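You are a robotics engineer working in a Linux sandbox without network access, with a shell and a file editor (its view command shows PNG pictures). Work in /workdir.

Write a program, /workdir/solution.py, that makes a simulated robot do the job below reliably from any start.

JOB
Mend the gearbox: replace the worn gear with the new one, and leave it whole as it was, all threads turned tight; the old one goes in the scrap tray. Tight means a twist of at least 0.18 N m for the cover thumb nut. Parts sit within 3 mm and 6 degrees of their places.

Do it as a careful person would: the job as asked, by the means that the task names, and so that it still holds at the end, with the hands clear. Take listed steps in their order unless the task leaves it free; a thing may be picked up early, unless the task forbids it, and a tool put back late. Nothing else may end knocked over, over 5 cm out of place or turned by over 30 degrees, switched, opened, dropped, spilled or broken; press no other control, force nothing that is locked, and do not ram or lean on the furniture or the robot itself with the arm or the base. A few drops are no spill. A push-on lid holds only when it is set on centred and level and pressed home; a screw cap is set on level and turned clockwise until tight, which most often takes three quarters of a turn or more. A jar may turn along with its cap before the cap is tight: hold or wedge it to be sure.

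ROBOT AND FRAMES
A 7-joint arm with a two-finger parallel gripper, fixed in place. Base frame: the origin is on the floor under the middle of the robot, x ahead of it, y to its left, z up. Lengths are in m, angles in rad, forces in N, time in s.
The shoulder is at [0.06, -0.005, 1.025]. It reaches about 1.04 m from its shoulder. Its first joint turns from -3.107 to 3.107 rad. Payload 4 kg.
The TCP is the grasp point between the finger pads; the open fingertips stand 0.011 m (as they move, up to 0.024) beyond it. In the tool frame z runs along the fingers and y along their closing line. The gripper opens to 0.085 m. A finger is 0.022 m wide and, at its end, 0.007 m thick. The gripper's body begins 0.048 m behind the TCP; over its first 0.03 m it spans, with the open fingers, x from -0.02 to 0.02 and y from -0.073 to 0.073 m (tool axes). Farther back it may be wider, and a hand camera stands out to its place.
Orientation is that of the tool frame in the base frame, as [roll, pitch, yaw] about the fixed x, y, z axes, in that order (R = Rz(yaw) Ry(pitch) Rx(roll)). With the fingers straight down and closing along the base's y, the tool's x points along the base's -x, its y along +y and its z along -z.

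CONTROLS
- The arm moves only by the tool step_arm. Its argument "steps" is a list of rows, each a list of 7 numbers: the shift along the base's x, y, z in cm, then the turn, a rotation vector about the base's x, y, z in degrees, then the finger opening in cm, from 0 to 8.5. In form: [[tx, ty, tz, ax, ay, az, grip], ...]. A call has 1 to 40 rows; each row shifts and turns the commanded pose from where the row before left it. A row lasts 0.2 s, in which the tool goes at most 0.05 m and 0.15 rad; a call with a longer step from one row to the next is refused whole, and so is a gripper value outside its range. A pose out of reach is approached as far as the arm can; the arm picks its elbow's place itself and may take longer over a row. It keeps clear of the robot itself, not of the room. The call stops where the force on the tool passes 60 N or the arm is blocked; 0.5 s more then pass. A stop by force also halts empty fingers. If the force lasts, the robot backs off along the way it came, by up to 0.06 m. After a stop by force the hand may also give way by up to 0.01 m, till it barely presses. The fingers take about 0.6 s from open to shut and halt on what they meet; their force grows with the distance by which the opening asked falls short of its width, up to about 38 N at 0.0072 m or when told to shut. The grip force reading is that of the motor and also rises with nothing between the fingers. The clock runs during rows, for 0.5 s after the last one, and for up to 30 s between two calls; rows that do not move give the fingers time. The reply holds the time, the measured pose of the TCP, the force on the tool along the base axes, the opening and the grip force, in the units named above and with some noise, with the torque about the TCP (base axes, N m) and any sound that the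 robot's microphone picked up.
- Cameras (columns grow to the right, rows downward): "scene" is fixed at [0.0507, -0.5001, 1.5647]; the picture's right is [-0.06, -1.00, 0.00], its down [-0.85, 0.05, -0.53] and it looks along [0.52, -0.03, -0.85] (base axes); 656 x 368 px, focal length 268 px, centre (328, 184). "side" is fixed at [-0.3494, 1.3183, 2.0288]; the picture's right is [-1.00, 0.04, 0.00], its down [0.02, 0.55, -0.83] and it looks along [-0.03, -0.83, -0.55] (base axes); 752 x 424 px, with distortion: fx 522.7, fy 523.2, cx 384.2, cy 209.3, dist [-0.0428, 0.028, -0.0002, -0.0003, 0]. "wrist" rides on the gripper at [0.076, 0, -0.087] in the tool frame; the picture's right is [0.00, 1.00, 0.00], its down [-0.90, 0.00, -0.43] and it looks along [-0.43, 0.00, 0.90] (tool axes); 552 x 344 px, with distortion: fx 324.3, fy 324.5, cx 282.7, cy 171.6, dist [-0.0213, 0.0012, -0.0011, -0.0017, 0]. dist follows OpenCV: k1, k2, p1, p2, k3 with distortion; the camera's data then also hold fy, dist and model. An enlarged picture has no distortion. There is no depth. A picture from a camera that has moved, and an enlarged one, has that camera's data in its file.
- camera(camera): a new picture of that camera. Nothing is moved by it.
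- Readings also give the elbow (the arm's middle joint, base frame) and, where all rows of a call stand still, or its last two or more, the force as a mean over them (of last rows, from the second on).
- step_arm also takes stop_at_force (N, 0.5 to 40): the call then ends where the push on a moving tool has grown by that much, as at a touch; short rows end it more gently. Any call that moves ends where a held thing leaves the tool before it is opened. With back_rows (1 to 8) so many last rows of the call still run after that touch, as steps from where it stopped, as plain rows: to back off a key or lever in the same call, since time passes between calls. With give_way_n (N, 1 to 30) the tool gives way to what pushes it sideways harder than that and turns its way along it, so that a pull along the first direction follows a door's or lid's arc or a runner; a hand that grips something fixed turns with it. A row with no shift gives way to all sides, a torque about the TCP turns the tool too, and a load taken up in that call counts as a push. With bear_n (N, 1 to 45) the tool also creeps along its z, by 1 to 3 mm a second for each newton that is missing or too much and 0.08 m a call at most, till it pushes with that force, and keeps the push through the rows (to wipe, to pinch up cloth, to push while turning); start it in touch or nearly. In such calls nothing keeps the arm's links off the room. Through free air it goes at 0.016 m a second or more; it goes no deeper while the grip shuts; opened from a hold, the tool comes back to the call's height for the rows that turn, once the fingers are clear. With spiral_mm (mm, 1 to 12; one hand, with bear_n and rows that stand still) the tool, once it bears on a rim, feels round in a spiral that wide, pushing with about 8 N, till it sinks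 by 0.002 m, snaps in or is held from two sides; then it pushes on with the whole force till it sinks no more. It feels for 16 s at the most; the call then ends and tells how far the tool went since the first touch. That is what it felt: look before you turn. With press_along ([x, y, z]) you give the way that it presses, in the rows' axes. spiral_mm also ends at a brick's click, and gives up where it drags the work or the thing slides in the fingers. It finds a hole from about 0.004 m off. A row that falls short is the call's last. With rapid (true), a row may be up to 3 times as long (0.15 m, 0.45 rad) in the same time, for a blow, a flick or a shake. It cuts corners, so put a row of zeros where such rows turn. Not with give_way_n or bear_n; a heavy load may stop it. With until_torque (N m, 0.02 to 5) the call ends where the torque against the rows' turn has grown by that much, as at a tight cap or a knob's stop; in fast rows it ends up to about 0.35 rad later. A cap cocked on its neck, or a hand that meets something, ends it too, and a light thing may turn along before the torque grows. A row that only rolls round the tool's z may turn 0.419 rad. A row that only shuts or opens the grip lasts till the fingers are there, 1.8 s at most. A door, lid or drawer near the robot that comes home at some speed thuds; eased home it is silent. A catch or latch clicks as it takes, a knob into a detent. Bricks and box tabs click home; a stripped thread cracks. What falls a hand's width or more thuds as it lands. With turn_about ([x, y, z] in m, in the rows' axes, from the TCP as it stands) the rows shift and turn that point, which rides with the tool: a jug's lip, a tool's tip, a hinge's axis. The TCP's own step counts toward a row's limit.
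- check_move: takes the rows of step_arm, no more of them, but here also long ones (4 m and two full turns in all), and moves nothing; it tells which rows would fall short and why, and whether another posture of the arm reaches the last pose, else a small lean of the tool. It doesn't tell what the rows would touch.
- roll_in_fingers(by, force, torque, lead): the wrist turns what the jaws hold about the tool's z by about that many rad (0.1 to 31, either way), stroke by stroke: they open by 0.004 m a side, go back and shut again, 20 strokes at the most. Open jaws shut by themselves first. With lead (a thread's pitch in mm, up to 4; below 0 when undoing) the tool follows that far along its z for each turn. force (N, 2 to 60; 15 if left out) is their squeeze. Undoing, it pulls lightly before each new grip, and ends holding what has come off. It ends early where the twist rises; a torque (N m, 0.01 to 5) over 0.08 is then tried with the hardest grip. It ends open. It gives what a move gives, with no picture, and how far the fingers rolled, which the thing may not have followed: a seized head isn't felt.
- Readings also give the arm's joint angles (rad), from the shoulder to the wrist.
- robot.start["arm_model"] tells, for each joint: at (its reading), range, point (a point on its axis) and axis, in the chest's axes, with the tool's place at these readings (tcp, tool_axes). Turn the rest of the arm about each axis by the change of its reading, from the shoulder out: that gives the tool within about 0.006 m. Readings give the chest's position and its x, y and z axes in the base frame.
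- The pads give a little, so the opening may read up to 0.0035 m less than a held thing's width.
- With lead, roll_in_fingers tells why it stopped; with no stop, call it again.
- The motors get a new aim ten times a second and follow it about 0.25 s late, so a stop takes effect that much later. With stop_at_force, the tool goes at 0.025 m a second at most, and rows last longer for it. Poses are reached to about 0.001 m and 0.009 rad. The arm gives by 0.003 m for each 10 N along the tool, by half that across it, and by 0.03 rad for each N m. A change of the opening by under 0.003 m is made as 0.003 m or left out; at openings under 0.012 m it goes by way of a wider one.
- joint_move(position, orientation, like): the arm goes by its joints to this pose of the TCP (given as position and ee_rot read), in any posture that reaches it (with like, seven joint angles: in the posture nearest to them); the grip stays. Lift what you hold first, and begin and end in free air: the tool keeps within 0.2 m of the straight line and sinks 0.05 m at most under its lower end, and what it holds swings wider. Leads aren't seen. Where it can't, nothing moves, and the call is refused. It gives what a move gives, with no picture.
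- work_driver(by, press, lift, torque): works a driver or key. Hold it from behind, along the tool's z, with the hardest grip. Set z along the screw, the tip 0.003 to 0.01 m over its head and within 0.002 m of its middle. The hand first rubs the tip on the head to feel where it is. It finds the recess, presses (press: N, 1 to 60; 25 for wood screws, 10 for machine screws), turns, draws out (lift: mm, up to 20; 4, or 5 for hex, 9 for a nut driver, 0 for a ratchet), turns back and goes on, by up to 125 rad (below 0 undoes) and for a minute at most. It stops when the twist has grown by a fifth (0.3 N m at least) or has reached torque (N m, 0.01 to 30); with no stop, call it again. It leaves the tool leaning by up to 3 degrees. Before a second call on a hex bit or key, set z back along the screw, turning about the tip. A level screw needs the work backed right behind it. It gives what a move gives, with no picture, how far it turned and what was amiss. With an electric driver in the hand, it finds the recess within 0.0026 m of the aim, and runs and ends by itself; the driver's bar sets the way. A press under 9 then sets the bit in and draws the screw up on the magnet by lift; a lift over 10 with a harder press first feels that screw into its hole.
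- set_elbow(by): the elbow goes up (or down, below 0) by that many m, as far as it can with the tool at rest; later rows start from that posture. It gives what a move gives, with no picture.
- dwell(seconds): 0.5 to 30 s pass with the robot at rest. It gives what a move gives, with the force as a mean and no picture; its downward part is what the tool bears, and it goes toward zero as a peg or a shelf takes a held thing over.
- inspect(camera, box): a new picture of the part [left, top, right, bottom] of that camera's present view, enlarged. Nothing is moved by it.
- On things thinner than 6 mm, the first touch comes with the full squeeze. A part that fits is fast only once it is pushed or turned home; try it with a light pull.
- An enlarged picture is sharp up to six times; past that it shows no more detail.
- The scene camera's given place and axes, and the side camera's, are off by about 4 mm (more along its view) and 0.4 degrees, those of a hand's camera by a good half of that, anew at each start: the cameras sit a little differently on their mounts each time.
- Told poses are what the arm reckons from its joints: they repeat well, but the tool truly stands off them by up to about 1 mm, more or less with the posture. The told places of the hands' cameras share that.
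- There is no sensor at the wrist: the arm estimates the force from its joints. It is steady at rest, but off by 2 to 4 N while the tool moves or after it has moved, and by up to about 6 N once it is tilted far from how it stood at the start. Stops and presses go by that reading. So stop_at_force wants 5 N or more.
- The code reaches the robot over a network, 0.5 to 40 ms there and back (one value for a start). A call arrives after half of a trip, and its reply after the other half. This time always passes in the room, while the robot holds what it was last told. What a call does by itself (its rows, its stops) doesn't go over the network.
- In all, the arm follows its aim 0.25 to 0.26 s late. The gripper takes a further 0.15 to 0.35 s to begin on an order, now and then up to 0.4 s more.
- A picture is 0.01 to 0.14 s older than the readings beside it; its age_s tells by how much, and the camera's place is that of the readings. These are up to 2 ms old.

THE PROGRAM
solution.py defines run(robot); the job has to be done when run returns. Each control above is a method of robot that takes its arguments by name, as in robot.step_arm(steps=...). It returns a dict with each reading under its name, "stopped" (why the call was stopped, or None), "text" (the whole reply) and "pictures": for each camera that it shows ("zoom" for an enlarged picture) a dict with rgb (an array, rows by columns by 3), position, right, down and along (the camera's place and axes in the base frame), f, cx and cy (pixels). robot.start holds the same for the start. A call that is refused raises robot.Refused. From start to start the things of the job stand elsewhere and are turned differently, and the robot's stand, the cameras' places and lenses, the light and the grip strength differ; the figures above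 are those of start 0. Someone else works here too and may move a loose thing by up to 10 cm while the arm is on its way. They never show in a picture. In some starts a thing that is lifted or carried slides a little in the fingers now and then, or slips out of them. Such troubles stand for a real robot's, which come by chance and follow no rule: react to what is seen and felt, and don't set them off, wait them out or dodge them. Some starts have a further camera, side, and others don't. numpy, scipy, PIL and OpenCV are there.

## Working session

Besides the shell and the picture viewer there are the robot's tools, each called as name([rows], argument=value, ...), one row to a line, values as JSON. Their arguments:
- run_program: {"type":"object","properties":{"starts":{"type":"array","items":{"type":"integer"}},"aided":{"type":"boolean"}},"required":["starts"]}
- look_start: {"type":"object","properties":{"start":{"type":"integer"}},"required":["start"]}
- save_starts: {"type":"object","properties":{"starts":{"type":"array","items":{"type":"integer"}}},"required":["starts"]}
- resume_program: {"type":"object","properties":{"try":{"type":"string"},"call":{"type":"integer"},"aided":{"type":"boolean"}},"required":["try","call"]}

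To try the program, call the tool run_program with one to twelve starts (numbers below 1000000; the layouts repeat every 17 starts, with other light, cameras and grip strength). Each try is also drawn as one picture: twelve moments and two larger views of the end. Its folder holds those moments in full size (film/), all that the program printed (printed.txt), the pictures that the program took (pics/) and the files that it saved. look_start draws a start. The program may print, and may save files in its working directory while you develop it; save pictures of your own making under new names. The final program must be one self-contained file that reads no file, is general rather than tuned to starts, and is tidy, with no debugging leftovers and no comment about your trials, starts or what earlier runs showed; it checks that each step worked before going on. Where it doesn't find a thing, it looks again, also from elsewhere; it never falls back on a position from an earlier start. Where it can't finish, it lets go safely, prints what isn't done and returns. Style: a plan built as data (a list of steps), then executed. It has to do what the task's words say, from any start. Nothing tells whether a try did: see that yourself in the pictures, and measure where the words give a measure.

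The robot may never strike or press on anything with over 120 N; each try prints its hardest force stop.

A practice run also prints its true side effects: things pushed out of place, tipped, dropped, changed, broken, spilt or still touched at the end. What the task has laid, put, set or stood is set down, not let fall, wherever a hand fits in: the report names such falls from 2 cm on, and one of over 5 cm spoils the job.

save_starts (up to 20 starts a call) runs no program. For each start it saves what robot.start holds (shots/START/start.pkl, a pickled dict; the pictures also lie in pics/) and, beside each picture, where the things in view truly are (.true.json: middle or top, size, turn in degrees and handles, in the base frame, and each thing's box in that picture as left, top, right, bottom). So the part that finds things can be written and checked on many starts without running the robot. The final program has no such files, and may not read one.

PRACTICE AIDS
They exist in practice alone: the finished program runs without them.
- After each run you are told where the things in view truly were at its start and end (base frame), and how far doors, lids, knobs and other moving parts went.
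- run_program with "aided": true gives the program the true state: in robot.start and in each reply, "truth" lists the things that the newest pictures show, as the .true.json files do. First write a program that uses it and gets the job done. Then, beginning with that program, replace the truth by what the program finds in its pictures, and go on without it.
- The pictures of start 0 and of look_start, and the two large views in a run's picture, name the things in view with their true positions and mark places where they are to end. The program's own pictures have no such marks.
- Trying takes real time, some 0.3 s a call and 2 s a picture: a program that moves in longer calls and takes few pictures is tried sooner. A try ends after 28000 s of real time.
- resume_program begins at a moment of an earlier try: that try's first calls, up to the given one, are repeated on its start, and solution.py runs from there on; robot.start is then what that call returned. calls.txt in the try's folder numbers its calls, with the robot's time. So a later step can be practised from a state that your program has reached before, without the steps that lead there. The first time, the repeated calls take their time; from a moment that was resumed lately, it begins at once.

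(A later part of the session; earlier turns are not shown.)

View /workdir/view/sc0.png

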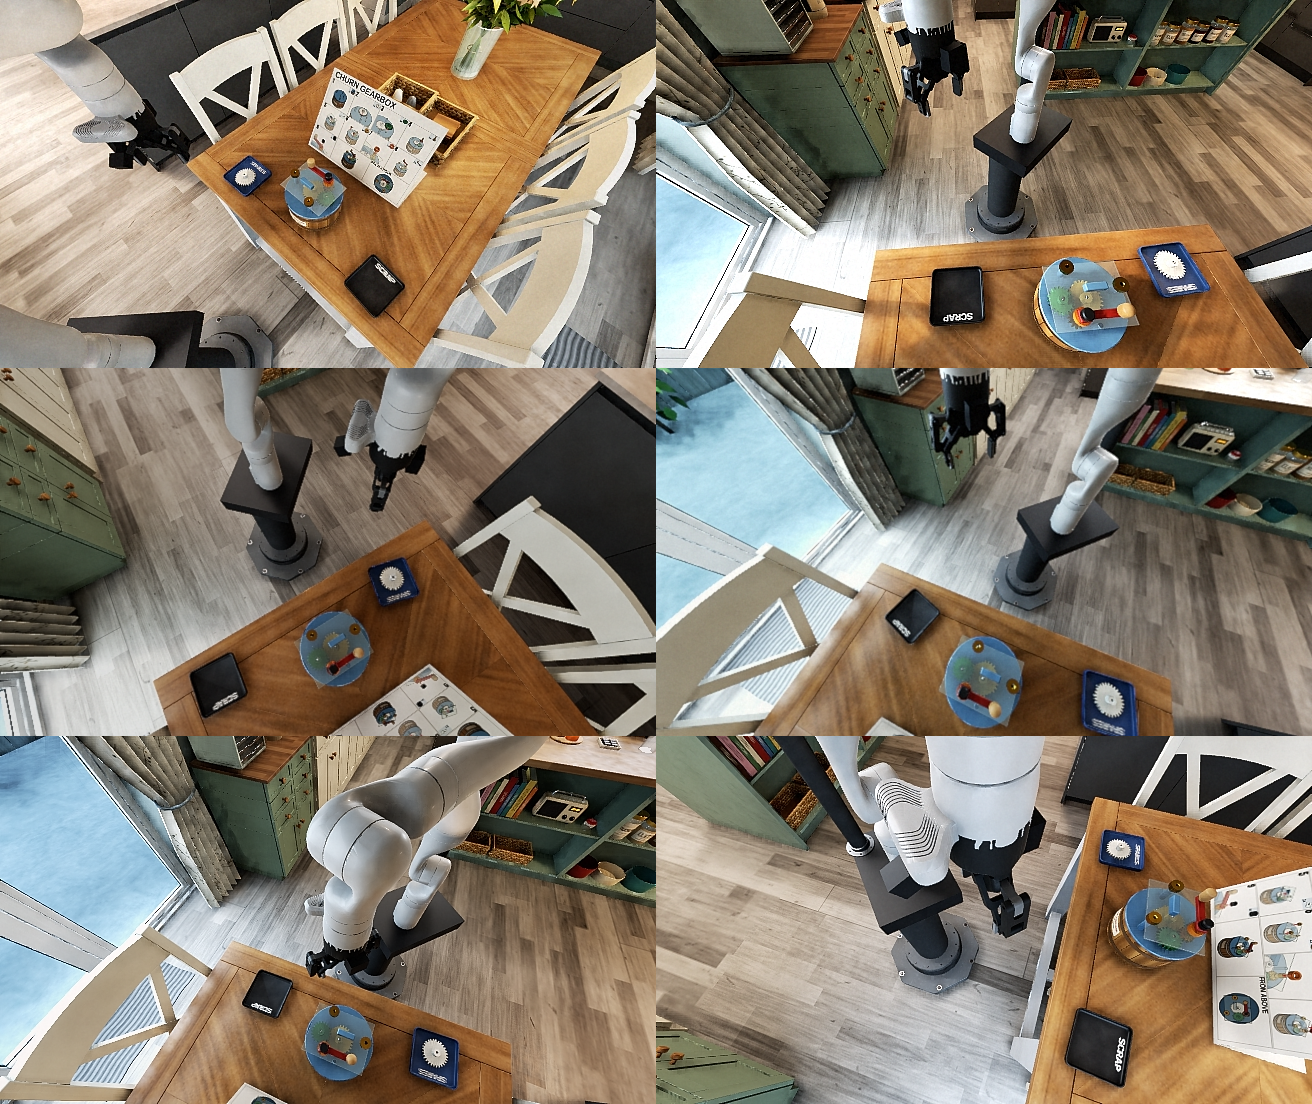

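View /workdir/view/sc1.png

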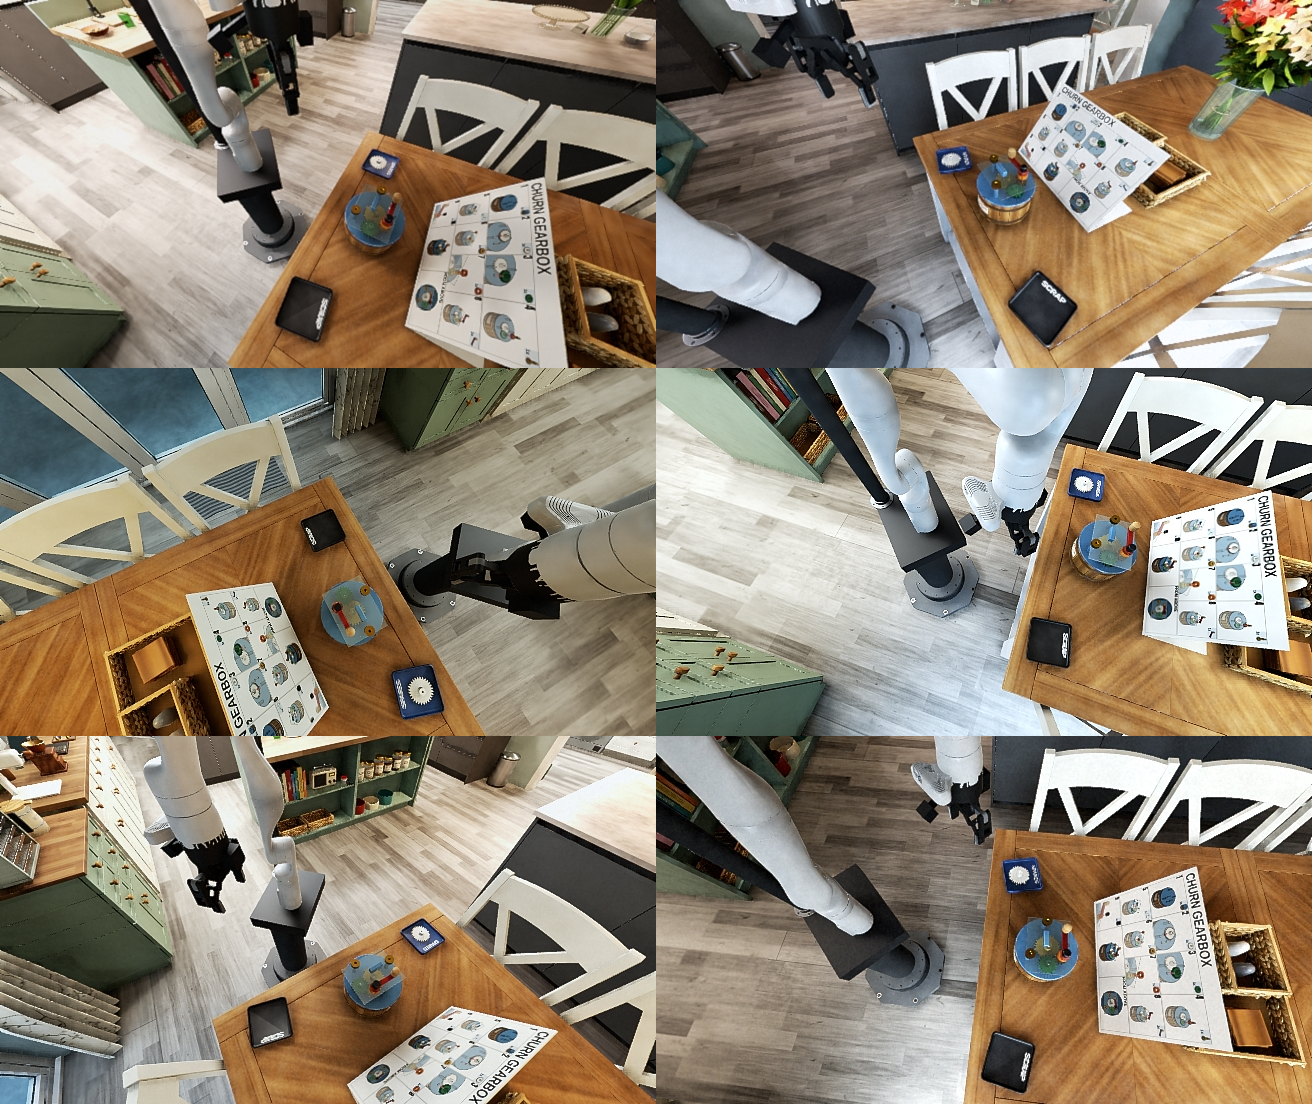

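View /workdir/view/sc2.png

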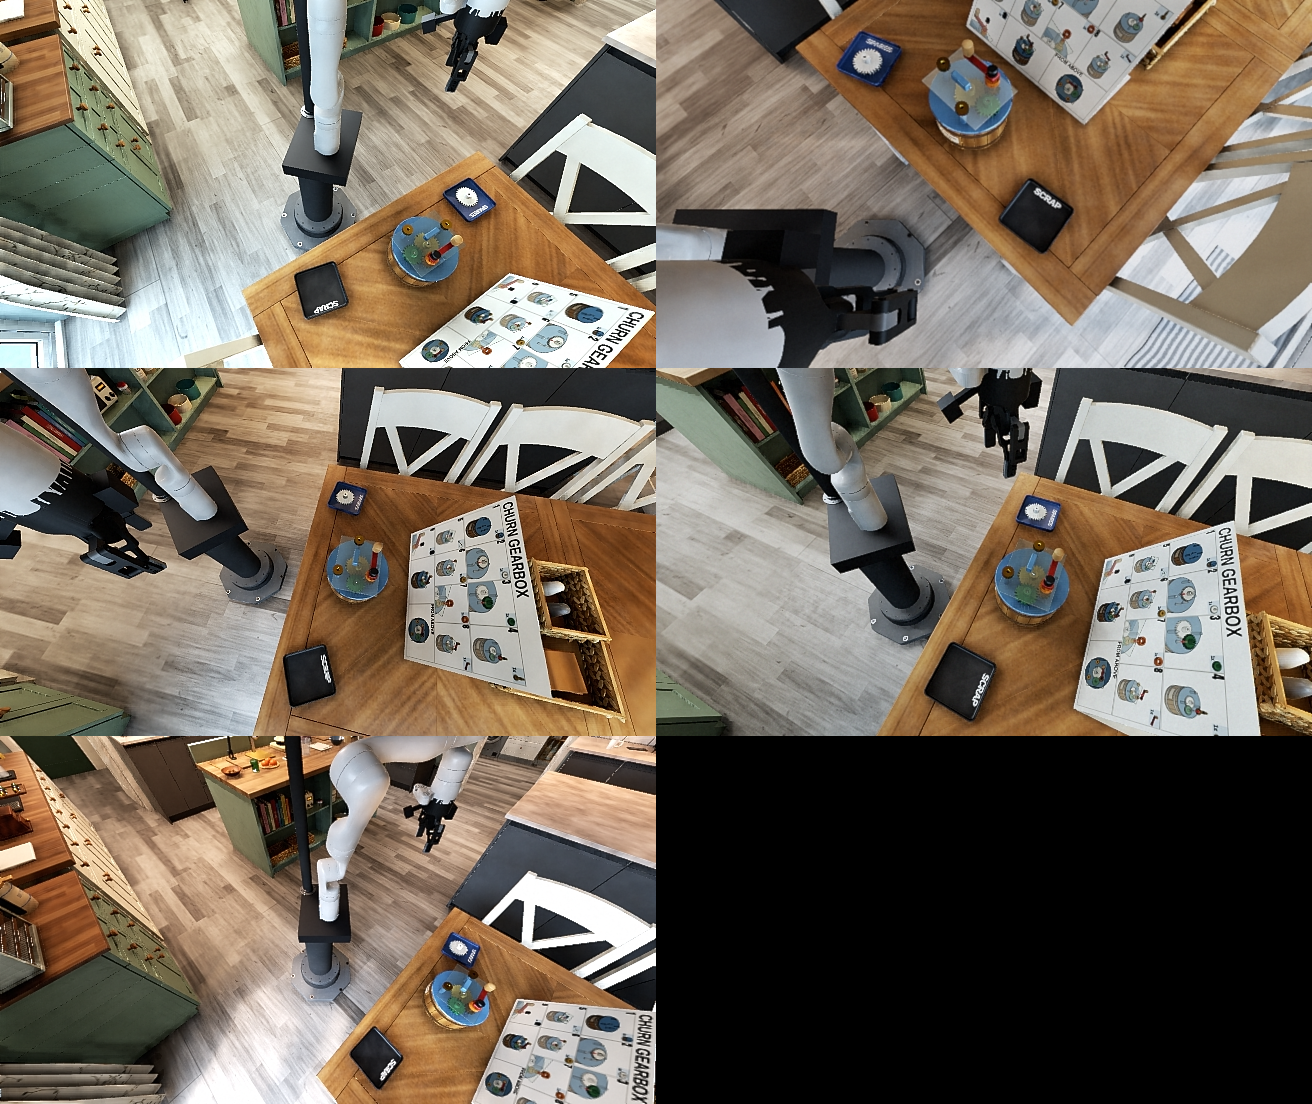

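```bash
cd /workdir; mkdir -p dev; cat > dev/base.py <<'EOF'
import math, json, pickle
import numpy as np, cv2
from scipy.spatial.transform import Rotation as Rot
R0 = np.diag([-1.0, 1.0, -1.0])
def Rz(a): return Rot.from_euler('z', a, degrees=True).as_matrix()
def tool(yaw, pitch=0.0):
    return Rz(yaw) @ Rot.from_euler('y', pitch, degrees=True).as_matrix() @ R0
class Arm:
    def __init__(s, robot):
        s.r = robot; s.last = robot.start; s.sync(); s.g = min(8.5, s.last['opening']*100)
    def sync(s):
        s.p = np.array(s.last['position']); s.R = Rot.from_euler('xyz', s.last['ee_rot']).as_matrix()
    def rows(s, p=None, R=None, g=None, v=0.04, w=0.14):
        p = s.p if p is None else np.array(p, float); R = s.R if R is None else R
        if g is not None: s.g = g
        d = p - s.p; rv = Rot.from_matrix(R @ s.R.T).as_rotvec()
        n = max(1, math.ceil(np.linalg.norm(d)/v), math.ceil(np.linalg.norm(rv)/w))
        s.p, s.R = p, R
        return [[*map(float, d*100/n), *map(float, np.degrees(rv)/n), float(s.g)]]*n
    def go(s, p=None, R=None, g=None, v=0.04, w=0.14, still=0, **kw):
        rows = s.rows(p, R, g, v, w) + [[0,0,0,0,0,0,float(s.g)]]*still
        for i in range(0, len(rows), 40):
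            s.last = s.r.step_arm(steps=rows[i:i+40], **kw)
            if s.last['stopped']:
                print('STOP', s.last['stopped']); s.sync(); break
        return s.last
def thing(rep, name):
    t = rep['truth']
    t = t['things'] if isinstance(t, dict) else t
    return [x for x in t if x['name'] == name]
def save(name, pic):
    cv2.imwrite(name + '.png', pic['rgb'][..., ::-1])
    json.dump({k: (v.tolist() if hasattr(v, 'tolist') else v) for k, v in pic.items() if k != 'rgb'}, open(name + '.json', 'w'))
EOF
cat dev/base.py > solution.py; cat >> solution.py <<'EOF'
def run(robot):
    a = Arm(robot)
    print(robot.start['truth'])
    c = np.array(thing(robot.start, 'ice cream churn')[0]['centre']); c[2] = 0
    ex, ey = Rz(-135)[:, 0], Rz(-135)[:, 1]
    L = lambda x, y, z: c + x*ex + y*ey + [0, 0, z]
    r = a.go(L(0, -0.02, 1.10), tool(-45, -15))
    print(r['text']); print(r.keys(), r['pictures'].keys())
    r = robot.camera(camera='wrist'); print(r['text']); print(r.keys())
    for box in ([100,0,460,200],[100,0,280,110],[280,0,460,110],[100,90,280,200],[280,90,460,200]):
        r = robot.inspect(camera='wrist', box=box)
        print({k:(v if k!='rgb' else v.shape) for k,v in r['pictures']['zoom'].items()})
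    print(r['text'])
    r = a.go(L(0, 0.0, 1.02), tool(-45, 0))
    robot.camera(camera='wrist')
    robot.inspect(camera='wrist', box=[126,40,426,280])
    for yaw in (45, -135):
        r = a.go(L(0, 0.0, 1.02), tool(yaw, 0))
        robot.inspect(camera='wrist', box=[126,40,426,280])
    r = a.go(L(0, -0.06, 1.02), tool(-45, 0))
    r = a.go(L(0, -0.14, 0.93), tool(-45, -35))
    robot.camera(camera='wrist')
    robot.inspect(camera='wrist', box=[126,40,426,280])
    print(r['text'])
EOF
```

```text
(no output)
```

run_program(starts=[0], aided=true)

```text
start 0: the program ran to its end; ended at 17 s after 18 calls; force stops 0; side effects: none; picture: runs/002_start0/film.png
truly, at the start (base frame, m): ice cream churn middle [0.46, -0.477, 0.827], turned -135.0 degrees; new gear middle [0.595, -0.229, 0.764], turned -134.0 degrees; green double gear middle [0.424, -0.512, 0.877], turned -135.0 degrees; brass drive pinion middle [0.464, -0.522, 0.897], turned -135.0 degrees; clear gear cover middle [0.455, -0.476, 0.907], turned -135.0 degrees; orange spacer collar middle [0.464, -0.521, 0.907], turned -135.0 degrees; red churn crank middle [0.488, -0.497, 0.934], turned -135.0 degrees; cover thumb nut middle [0.495, -0.424, 0.909], turned -135.0 degrees; cover thumb nut middle [0.397, -0.462, 0.909], turned -135.0 degrees; black crank cap middle [0.464, -0.521, 0.933], turned -135.0 degrees; worn gear middle [0.46, -0.477, 0.874], turned -135.0 degrees; icream scrap top [0.199, -0.637, 0.752], turned -142.0 degrees; blue spares tray middle [0.602, -0.236, 0.756], turned -134.0 degrees
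truly, at the end (base frame, m): ice cream churn middle [0.46, -0.477, 0.827], turned -135.0 degrees; new gear middle [0.595, -0.229, 0.764], turned -134.0 degrees; green double gear middle [0.424, -0.512, 0.877], turned -135.0 degrees; brass drive pinion middle [0.464, -0.522, 0.897], turned -135.0 degrees; clear gear cover middle [0.455, -0.476, 0.907], turned -135.0 degrees; orange spacer collar middle [0.464, -0.521, 0.907], turned -135.0 degrees; red churn crank middle [0.488, -0.497, 0.934], turned -135.0 degrees; cover thumb nut middle [0.495, -0.424, 0.909], turned -135.0 degrees; cover thumb nut middle [0.397, -0.462, 0.909], turned -135.0 degrees; black crank cap middle [0.464, -0.521, 0.933], turned -135.0 degrees; worn gear middle [0.46, -0.477, 0.874], turned -135.0 degrees; icream scrap top [0.199, -0.637, 0.752], turned -142.0 degrees; blue spares tray middle [0.602, -0.236, 0.756], turned -134.0 degrees; scrap tray middle [0.199, -0.637, 0.756], turned -142.0 degrees; churn leaflet middle [0.658, -0.674, 0.881], turned -135.0 degrees
458, -0.4626, 1.1008]
ee_rot: [3.138, 0.26, 2.358]
contact_force: [0.0, 0.8, 2.0]
wrist_torque: [0.18, 0.2, -0.2]
opening: 0.0851
finger_force: 0.1
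joint angles: [-0.496, 0.586, 0.822, 1.042, -0.524, 1.428, -2.738]
elbow: [0.2649, -0.119, 1.373]
joints allow a turn about the tool's z of: [0.349, -6.283]
chest position: [-0.0002, 0.0001, 1.0248]
chest axes: [[1.0, 0.0, 0.0], [0.0, 1.0, 0.0], [0.0, 0.0, 1.0]]
dict_keys(['stopped', 'text', 'clock', 'position', 'ee_rot', 'contact_force', 'wrist_torque', 'opening', 'finger_force', 'joint angles', 'elbow', "joints allow a turn about the tool's z of", 'chest position', 'chest axes', 'truth', 'pictures']) dict_keys([])
taken
dict_keys(['stopped', 'text', 'taken', 'truth', 'pictures'])
{'position': array([ 0.3783, -0.3944,  1.1653]), 'right': array([0.705 , 0.7093, 0.0031]), 'down': array([ 0.538 , -0.5375,  0.6493]), 'along': array([ 0.4622, -0.4561, -0.7605]), 'f': 491.8, 'cx': 279.0, 'cy': 273.8, 'age_s': 0.021, 'rgb': (347, 552, 3)}
{'position': array([ 0.3783, -0.3944,  1.1653]), 'right': array([0.705 , 0.7093, 0.0031]), 'down': array([ 0.538 , -0.5375,  0.6493]), 'along': array([ 0.4622, -0.4561, -0.7605]), 'f': 986.5, 'cx': 559.8, 'cy': 529.8, 'age_s': 0.031, 'rgb': (347, 552, 3)}
{'position': array([ 0.3783, -0.3944,  1.1653]), 'right': array([0.705 , 0.7092, 0.0031]), 'down': array([ 0.538 , -0.5375,  0.6493]), 'along': array([ 0.4622, -0.4561, -0.7605]), 'f': 980.2, 'cx': 8.0, 'cy': 528.5, 'age_s': 0.028, 'rgb': (347, 552, 3)}
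{'position': array([ 0.3783, -0.3944,  1.1653]), 'right': array([0.705 , 0.7092, 0.0031]), 'down': array([ 0.538 , -0.5375,  0.6493]), 'along': array([ 0.4621, -0.4561, -0.7605]), 'f': 990.1, 'cx': 560.1, 'cy': 254.4, 'age_s': 0.015, 'rgb': (347, 552, 3)}
{'position': array([ 0.3783, -0.3944,  1.1653]), 'right': array([0.705 , 0.7092, 0.0031]), 'down': array([ 0.538 , -0.5375,  0.6492]), 'along': array([ 0.4621, -0.4561, -0.7605]), 'f': 984.7, 'cx': 8.0, 'cy': 254.2, 'age_s': 0.035, 'rgb': (347, 552, 3)}
3.04 times; it has an f, cx and cy of its own
clock: 17.2
position: [0.36, -0.3787, 0.9294]
ee_rot: [-2.58, 0.258, -2.737]
contact_force: [2.0, 4.0, 1.7]
wrist_torque: [-0.37, 0.28, -0.62]
opening: 0.0851
finger_force: 0.1
joint angles: [-0.038, 0.517, 1.288, 2.232, -1.517, 0.686, -0.431]
elbow: [0.2733, -0.018, 1.3881]
joints allow a turn about the tool's z of: [2.618, -3.491]
chest position: [-0.0002, 0.0001, 1.0248]
chest axes: [[1.0, 0.0, 0.0], [0.0, 1.0, 0.0], [0.0, 0.0, 1.0]]
```

```bash
cd /workdir; ls -R runs/002_start0 | head -80; cat runs/002_start0/calls.txt | cut -c1-200; head -c 3000 runs/002_start0/printed.txt
```

```text
runs/002_start0:
calls.txt
film
film.png
pics
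printed.txt
solution.py

runs/002_start0/film:
00_0s.png
01_0s.png
02_8s.png
03_8s.png
04_8s.png
05_8s.png
06_15s.png
07_15s.png
08_15s.png
09_15s.png
10_17s.png
11_17s.png

runs/002_start0/pics:
000_scene.json
000_scene.png
000_side.json
000_side.png
000_wrist.json
000_wrist.png
002_wrist.json
002_wrist.png
003_zoom.json
003_zoom.png
004_zoom.json
004_zoom.png
005_zoom.json
005_zoom.png
006_zoom.json
006_zoom.png
007_zoom.json
007_zoom.png
009_wrist.json
009_wrist.png
010_zoom.json
010_zoom.png
013_zoom.json
013_zoom.png
015_zoom.json
015_zoom.png
019_wrist.json
019_wrist.png
020_zoom.json
020_zoom.png
1 2.9 s step_arm
2 3.0 s camera
3 3.0 s inspect
4 3.0 s inspect
5 3.0 s inspect
6 3.0 s inspect
7 3.1 s inspect
8 4.2 s step_arm
9 4.2 s camera
10 4.2 s inspect
11 7.9 s step_arm
12 7.9 s inspect
13 12.4 s step_arm
14 12.4 s inspect
15 15.3 s step_arm
16 17.2 s step_arm
17 17.2 s camera
18 17.2 s inspect
[{'name': 'ice cream churn', 'centre': [0.46, -0.477, 0.827], 'size': [0.18, 0.18, 0.158], 'yaw': -135.0, 'tilt': 0, 'foot_top_z': [0.748, 0.906]}, {'name': 'new gear', 'centre': [0.595, -0.229, 0.764], 'size': [0.074, 0.074, 0.024], 'yaw': -134.0, 'tilt': 0, 'foot_top_z': [0.752, 0.776]}, {'name': 'green double gear', 'centre': [0.424, -0.512, 0.877], 'size': [0.054, 0.054, 0.031], 'yaw': -135.0, 'tilt': 0, 'foot_top_z': [0.862, 0.893]}, {'name': 'brass drive pinion', 'centre': [0.464, -0.522, 0.897], 'size': [0.033, 0.033, 0.07], 'yaw': -135.0, 'tilt': 2, 'foot_top_z': [0.862, 0.932]}, {'name': 'clear gear cover', 'centre': [0.455, -0.476, 0.907], 'size': [0.154, 0.12, 0.023], 'yaw': -135.0, 'tilt': 0, 'foot_top_z': [0.896, 0.919]}, {'name': 'orange spacer collar', 'centre': [0.464, -0.521, 0.907], 'size': [0.03, 0.03, 0.012], 'yaw': -135.0, 'tilt': 0, 'foot_top_z': [0.901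, 0.913]}, {'name': 'red churn crank', 'centre': [0.488, -0.497, 0.934], 'size': [0.088, 0.022, 0.043], 'yaw': -135.0, 'tilt': 3, 'foot_top_z': [0.91, 0.958]}, {'name': 'cover thumb nut', 'centre': [0.495, -0.424, 0.909], 'size': [0.027, 0.027, 0.016], 'yaw': -135.0, 'tilt': 0, 'foot_top_z': [0.901, 0.917]}, {'name': 'cover thumb nut', 'centre': [0.397, -0.462, 0.909], 'size': [0.027, 0.027, 0.016], 'yaw': -135.0, 'tilt': 0, 'foot_top_z': [0.901, 0.917]}, {'name': 'black crank cap', 'centre': [0.464, -0.521, 0.933], 'size': [0.021, 0.021, 0.016], 'yaw': -135.0, 'tilt': 2, 'foot_top_z': [0.924, 0.941]}, {'name': 'worn gear', 'centre': [0.46, -0.477, 0.874], 'size': [0.074, 0.074, 0.024], 'yaw': -135.0, 'tilt': 0, 'foot_top_z': [0.862, 0.886]}, {'name': 'icream scrap', 'top': [0.199, -0.637, 0.752], 'size': [0.124, 0.124], 'yaw': -142.0}, {'name': 'blue spares tray', 'centre': [0.602, -0.236, 0.756], 'size': [0.13, 0.13, 0.016], 'yaw': -134.0, 'tilt': 0, 'foot_top_z': [0.748, 0.764]}]
clock: 2.9
position: [0.4458, -0.4626, 1.1008]
ee_rot: [3.138, 0.26, 2.358]
contact_force: [0.0, 0.8, 2.0]
wrist_torque: [0.18, 0.2, -0.2]
opening: 0.0851
finger_force: 0.1
joint angles: [-0.496, 0.586, 0.822, 1.042, -0.524, 1.428, -2.738]
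elbow: [0.2649, -0.119, 1.373]
joints allow a turn about the tool's z of: [0.349, -6.283]
chest position: [-0.0002, 0.0001, 1.0248]
chest axes: [[1.0, 0.0, 0.0], [0.0, 1.0, 0.0], [0.0, 0.0, 1.0]]
dict_keys(['stopped', 'text', 'clock', 'position', 'ee_rot', 'contact_force', 'wrist_torque', 'opening', 'finger_force', 'joint angles', 'elbow', "joints allow a turn about the tool's z of", 'chest position', 'chest axes', 'truth', 'pictures']) dict_keys([])
taken
dict_keys(['stopped', 'text', 'taken', 'truth', 'pictures'])
{'position': array([ 0.3783, -0.3944,  1.1653]), 'right': array([0.705 , 0.7093, 0.0031]), 'down': array([ 0.538 , -0.5375,  0.6493]), 'along': array([ 0.4622, -0.4561, -0.7605]), 'f': 491.8, 'cx': 279.0, 'cy': 273.8, 'age_s': 0.021, 'rgb': (347, 552, 3)}
{'position': array([ 0.3783, -0.3944,  1.1653]), 'right': array([0.705 , 0.7093, 0.0031]), 'down'
```

View /workdir/runs/002_start0/film.png

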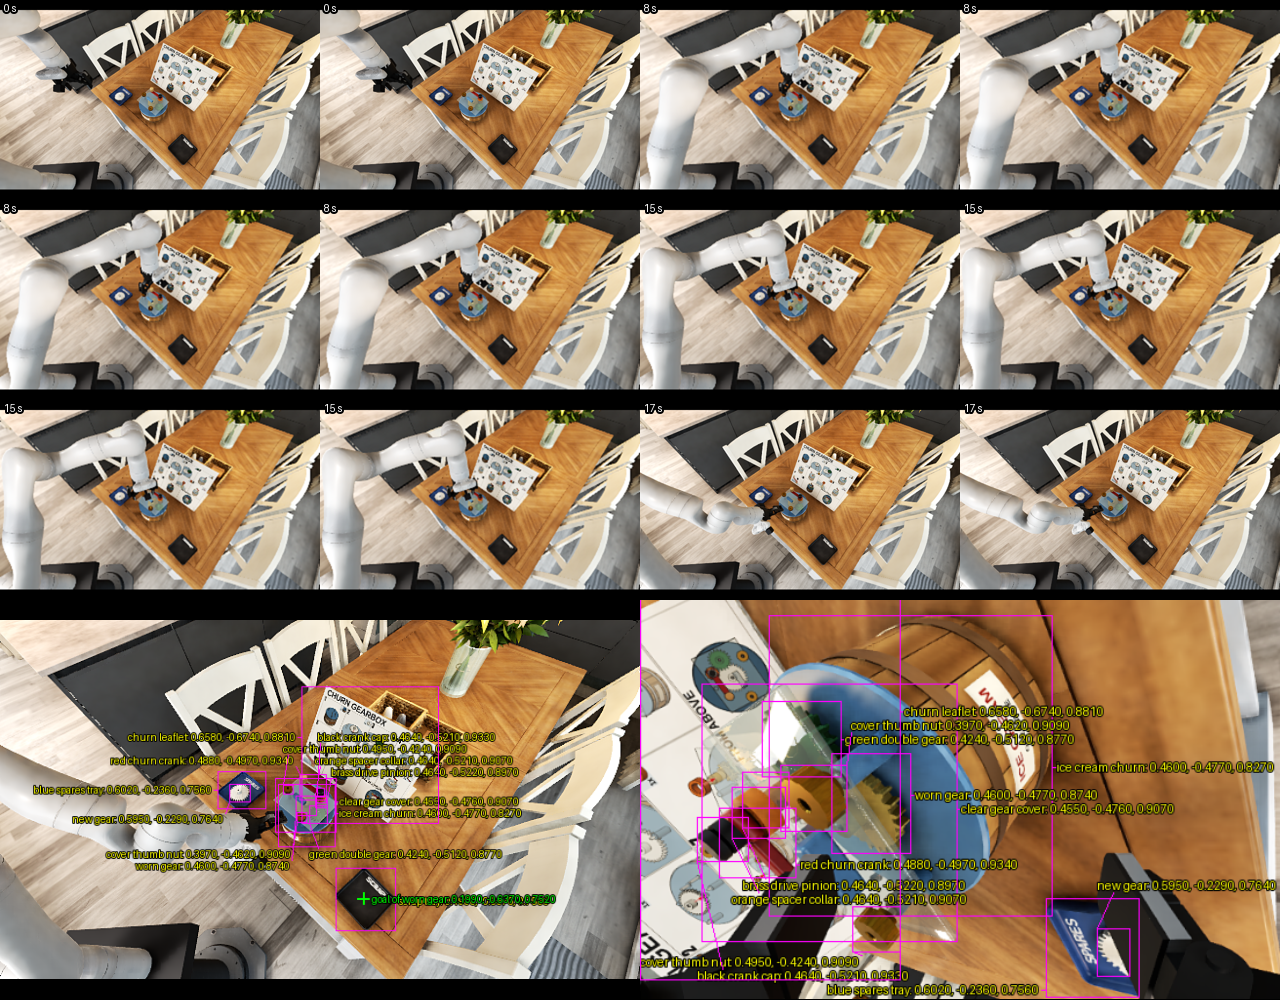

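```bash
cd /workdir; grep -n STOP runs/002_start0/printed.txt; cat > dev/mont.py <<'EOF'
import sys,cv2,numpy as np,os
def mont(files,out,cols=2,scale=1.0,label=True):
    ims=[]
    for f in files:
        i=cv2.imread(f) if isinstance(f,str) else f
        if scale!=1: i=cv2.resize(i,None,fx=scale,fy=scale,interpolation=cv2.INTER_CUBIC if scale>1 else cv2.INTER_AREA)
        if label and isinstance(f,str): cv2.putText(i,'/'.join(f.split('/')[-3:]).replace('/pics','').replace('runs/','')[:-4],(3,12),0,0.4,(0,255,255),1)
        ims.append(i)
    h=max(i.shape[0] for i in ims); w=max(i.shape[1] for i in ims)
    rows=(len(ims)+cols-1)//cols
    M=np.zeros((rows*h,cols*w,3),np.uint8)
    for k,i in enumerate(ims):
        M[k//cols*h:k//cols*h+i.shape[0],k%cols*w:k%cols*w+i.shape[1]]=i
    cv2.imwrite(out,M)
if __name__=='__main__':
    mont(sys.argv[4:],sys.argv[1],int(sys.argv[2]),float(sys.argv[3]))
EOF
P=runs/002_start0/pics; python3 dev/mont.py view/a.png 2 1.3 $P/002_wrist.png $P/003_zoom.png $P/009_wrist.png $P/010_zoom.png $P/013_zoom.png $P/015_zoom.png
```

```text
(no output)
```

View /workdir/view/a.png

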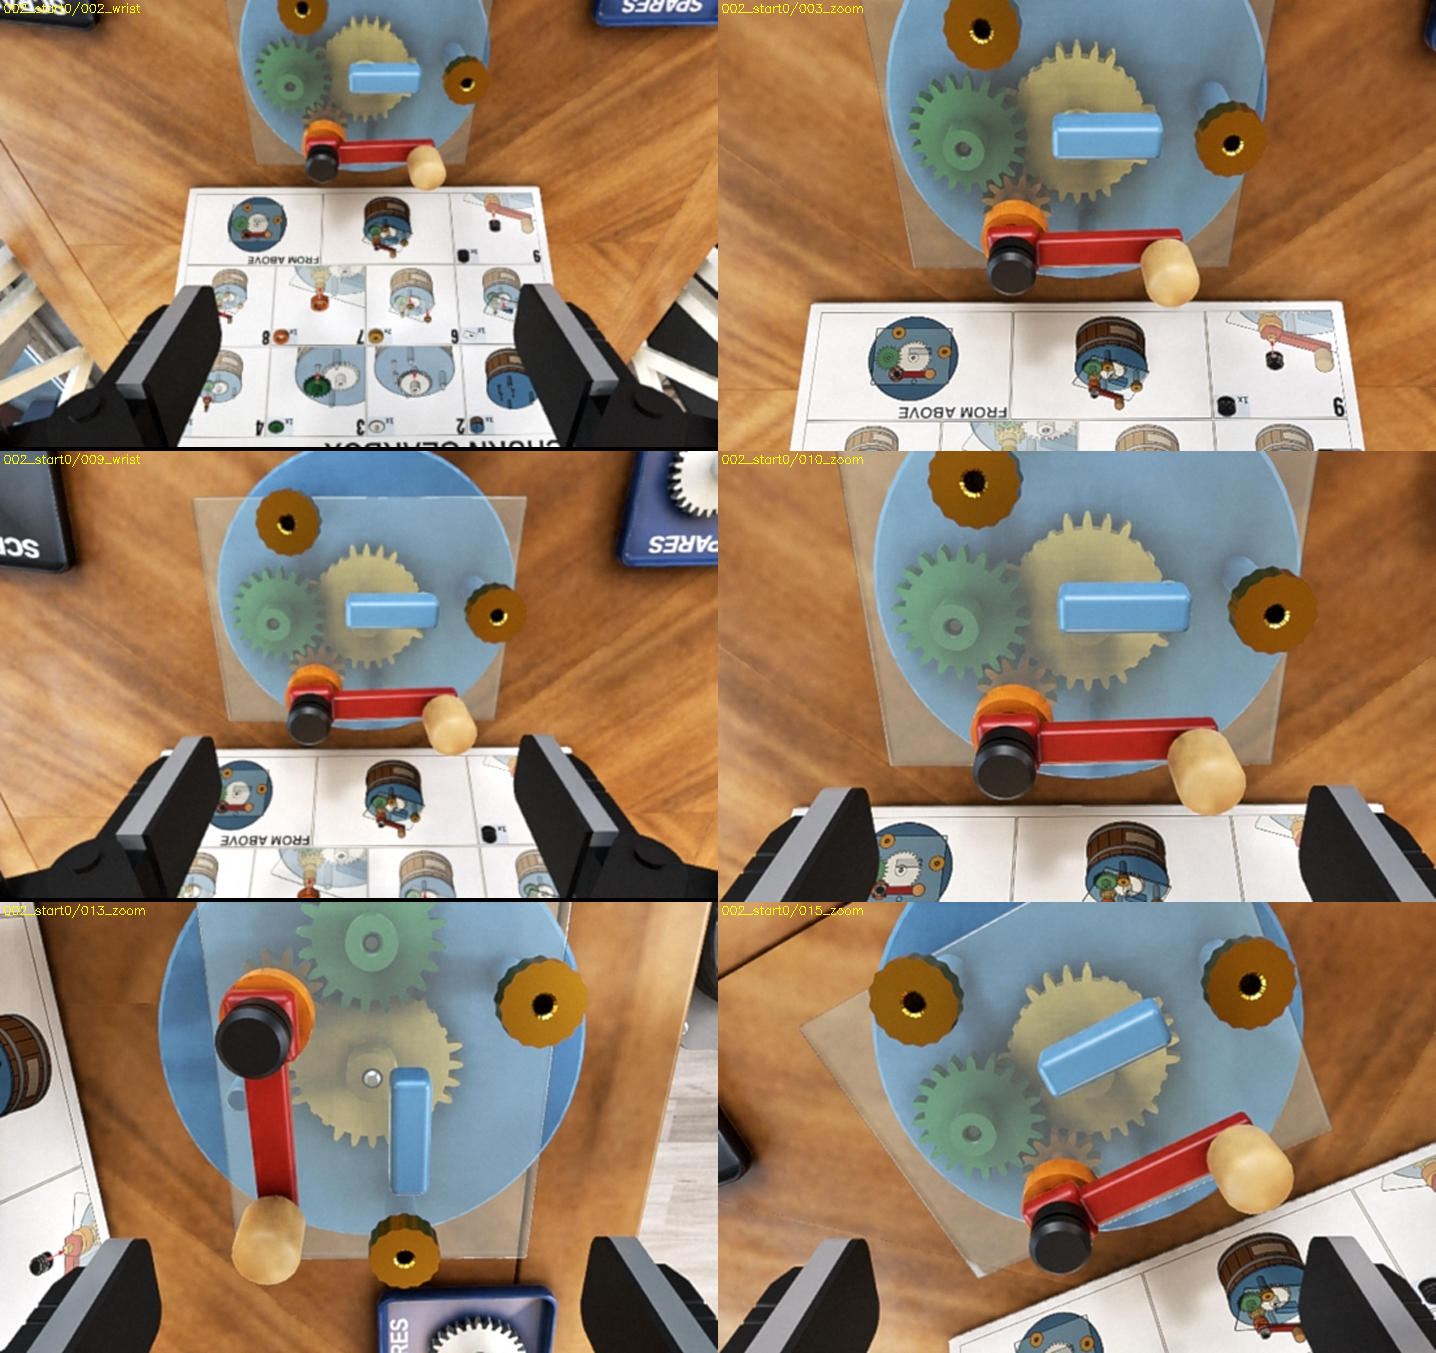

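```bash
cd /workdir; cat dev/base.py > solution.py; cat >> solution.py <<'EOF'
def proj(pic, P):
    d = np.array(P) - pic['position']
    return np.array([pic['cx'] + pic['f']*(d@pic['right'])/(d@pic['along']), pic['cy'] + pic['f']*(d@pic['down'])/(d@pic['along'])])
def run(robot):
    a = Arm(robot)
    c = np.array(thing(robot.start, 'ice cream churn')[0]['centre']); c[2] = 0
    ex, ey = Rz(-135)[:, 0], Rz(-135)[:, 1]
    L = lambda x, y, z: c + x*ex + y*ey + [0, 0, z]
    r = a.go(L(0, 0.10, 1.20), tool(-45, -25))
    r = robot.camera(camera='wrist')
    print(thing(r, 'churn leaflet'))
    for y in (30, 110, 190):
        for x in (110, 220, 330):
            r = robot.inspect(camera='wrist', box=[x, y, x+125, y+90])
    r = a.go(L(0, -0.06, 1.05), tool(-45, 0))
    r = a.go(L(0, -0.20, 0.90), tool(-45, -55))
    r = robot.camera(camera='wrist')
    u = proj(r['pictures']['wrist'], L(0,0,0.9)); print(u)
    robot.inspect(camera='wrist', box=[int(u[0]-100), int(u[1]-62), int(u[0]+100), int(u[1]+62)])
    u = proj(r['pictures']['wrist'], L(0.03,0.03,0.91)); print(u)
    robot.inspect(camera='wrist', box=[int(u[0]-50), int(u[1]-31), int(u[0]+50), int(u[1]+31)])
    u = proj(r['pictures']['wrist'], L(0.03,-0.02,0.88)); print(u)
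    robot.inspect(camera='wrist', box=[int(u[0]-70), int(u[1]-44), int(u[0]+70), int(u[1]+44)])
EOF
```

```text
(no output)
```

run_program(starts=[0], aided=true)

```text
start 0: the program ran to its end; ended at 11 s after 17 calls; force stops 0; side effects: none; picture: runs/003_start0/film.png
truly, at the start (base frame, m): ice cream churn middle [0.46, -0.477, 0.827], turned -135.0 degrees; new gear middle [0.595, -0.229, 0.764], turned -134.0 degrees; green double gear middle [0.424, -0.512, 0.877], turned -135.0 degrees; brass drive pinion middle [0.464, -0.522, 0.897], turned -135.0 degrees; clear gear cover middle [0.455, -0.476, 0.907], turned -135.0 degrees; orange spacer collar middle [0.464, -0.521, 0.907], turned -135.0 degrees; red churn crank middle [0.488, -0.497, 0.934], turned -135.0 degrees; cover thumb nut middle [0.495, -0.424, 0.909], turned -135.0 degrees; cover thumb nut middle [0.397, -0.462, 0.909], turned -135.0 degrees; black crank cap middle [0.464, -0.521, 0.933], turned -135.0 degrees; worn gear middle [0.46, -0.477, 0.874], turned -135.0 degrees; icream scrap top [0.199, -0.637, 0.752], turned -142.0 degrees; blue spares tray middle [0.602, -0.236, 0.756], turned -134.0 degrees
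truly, at the end (base frame, m): ice cream churn middle [0.46, -0.477, 0.827], turned -135.0 degrees; new gear middle [0.595, -0.229, 0.764], turned -134.0 degrees; green double gear middle [0.424, -0.512, 0.877], turned -135.0 degrees; brass drive pinion middle [0.464, -0.522, 0.897], turned -135.0 degrees; clear gear cover middle [0.455, -0.476, 0.907], turned -135.0 degrees; orange spacer collar middle [0.464, -0.521, 0.907], turned -135.0 degrees; red churn crank middle [0.488, -0.497, 0.934], turned -135.0 degrees; cover thumb nut middle [0.495, -0.424, 0.909], turned -135.0 degrees; cover thumb nut middle [0.397, -0.462, 0.909], turned -135.0 degrees; black crank cap middle [0.464, -0.521, 0.933], turned -135.0 degrees; worn gear middle [0.46, -0.477, 0.874], turned -135.0 degrees; icream scrap top [0.199, -0.637, 0.752], turned -142.0 degrees; blue spares tray middle [0.602, -0.236, 0.756], turned -134.0 degrees; scrap tray middle [0.199, -0.637, 0.756], turned -142.0 degrees
[{'name': 'churn leaflet', 'centre': [0.658, -0.674, 0.881], 'size': [0.42, 0.193, 0.265], 'yaw': -135.0, 'tilt': 0, 'foot_top_z': [0.748, 1.013]}]
[266.78210046 254.53122596]
[236.65749601 267.3602226 ]
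[233.25661405 228.03845397]
```

```bash
cd /workdir; P=runs/003_start0/pics; ls $P/*.png; python3 - <<'EOF'
import sys; sys.path.insert(0,'dev')
from mont import *
import glob
z=sorted(glob.glob('runs/003_start0/pics/*zoom.png'))
mont([cv2.imread(f)[::-1,::-1].copy() for f in z[:9][::-1]],'view/a.png',3)
mont([cv2.imread(f)[::-1,::-1].copy() for f in [sorted(glob.glob('runs/003_start0/pics/*wrist.png'))[-1]]+z[9:]],'view/b.png',2,1.4)
EOF
```

```text
runs/003_start0/pics/000_scene.png
runs/003_start0/pics/000_side.png
runs/003_start0/pics/000_wrist.png
runs/003_start0/pics/002_wrist.png
runs/003_start0/pics/003_zoom.png
runs/003_start0/pics/004_zoom.png
runs/003_start0/pics/005_zoom.png
runs/003_start0/pics/006_zoom.png
runs/003_start0/pics/007_zoom.png
runs/003_start0/pics/008_zoom.png
runs/003_start0/pics/009_zoom.png
runs/003_start0/pics/010_zoom.png
runs/003_start0/pics/011_zoom.png
runs/003_start0/pics/015_wrist.png
runs/003_start0/pics/016_zoom.png
runs/003_start0/pics/017_zoom.png
runs/003_start0/pics/018_zoom.png
```

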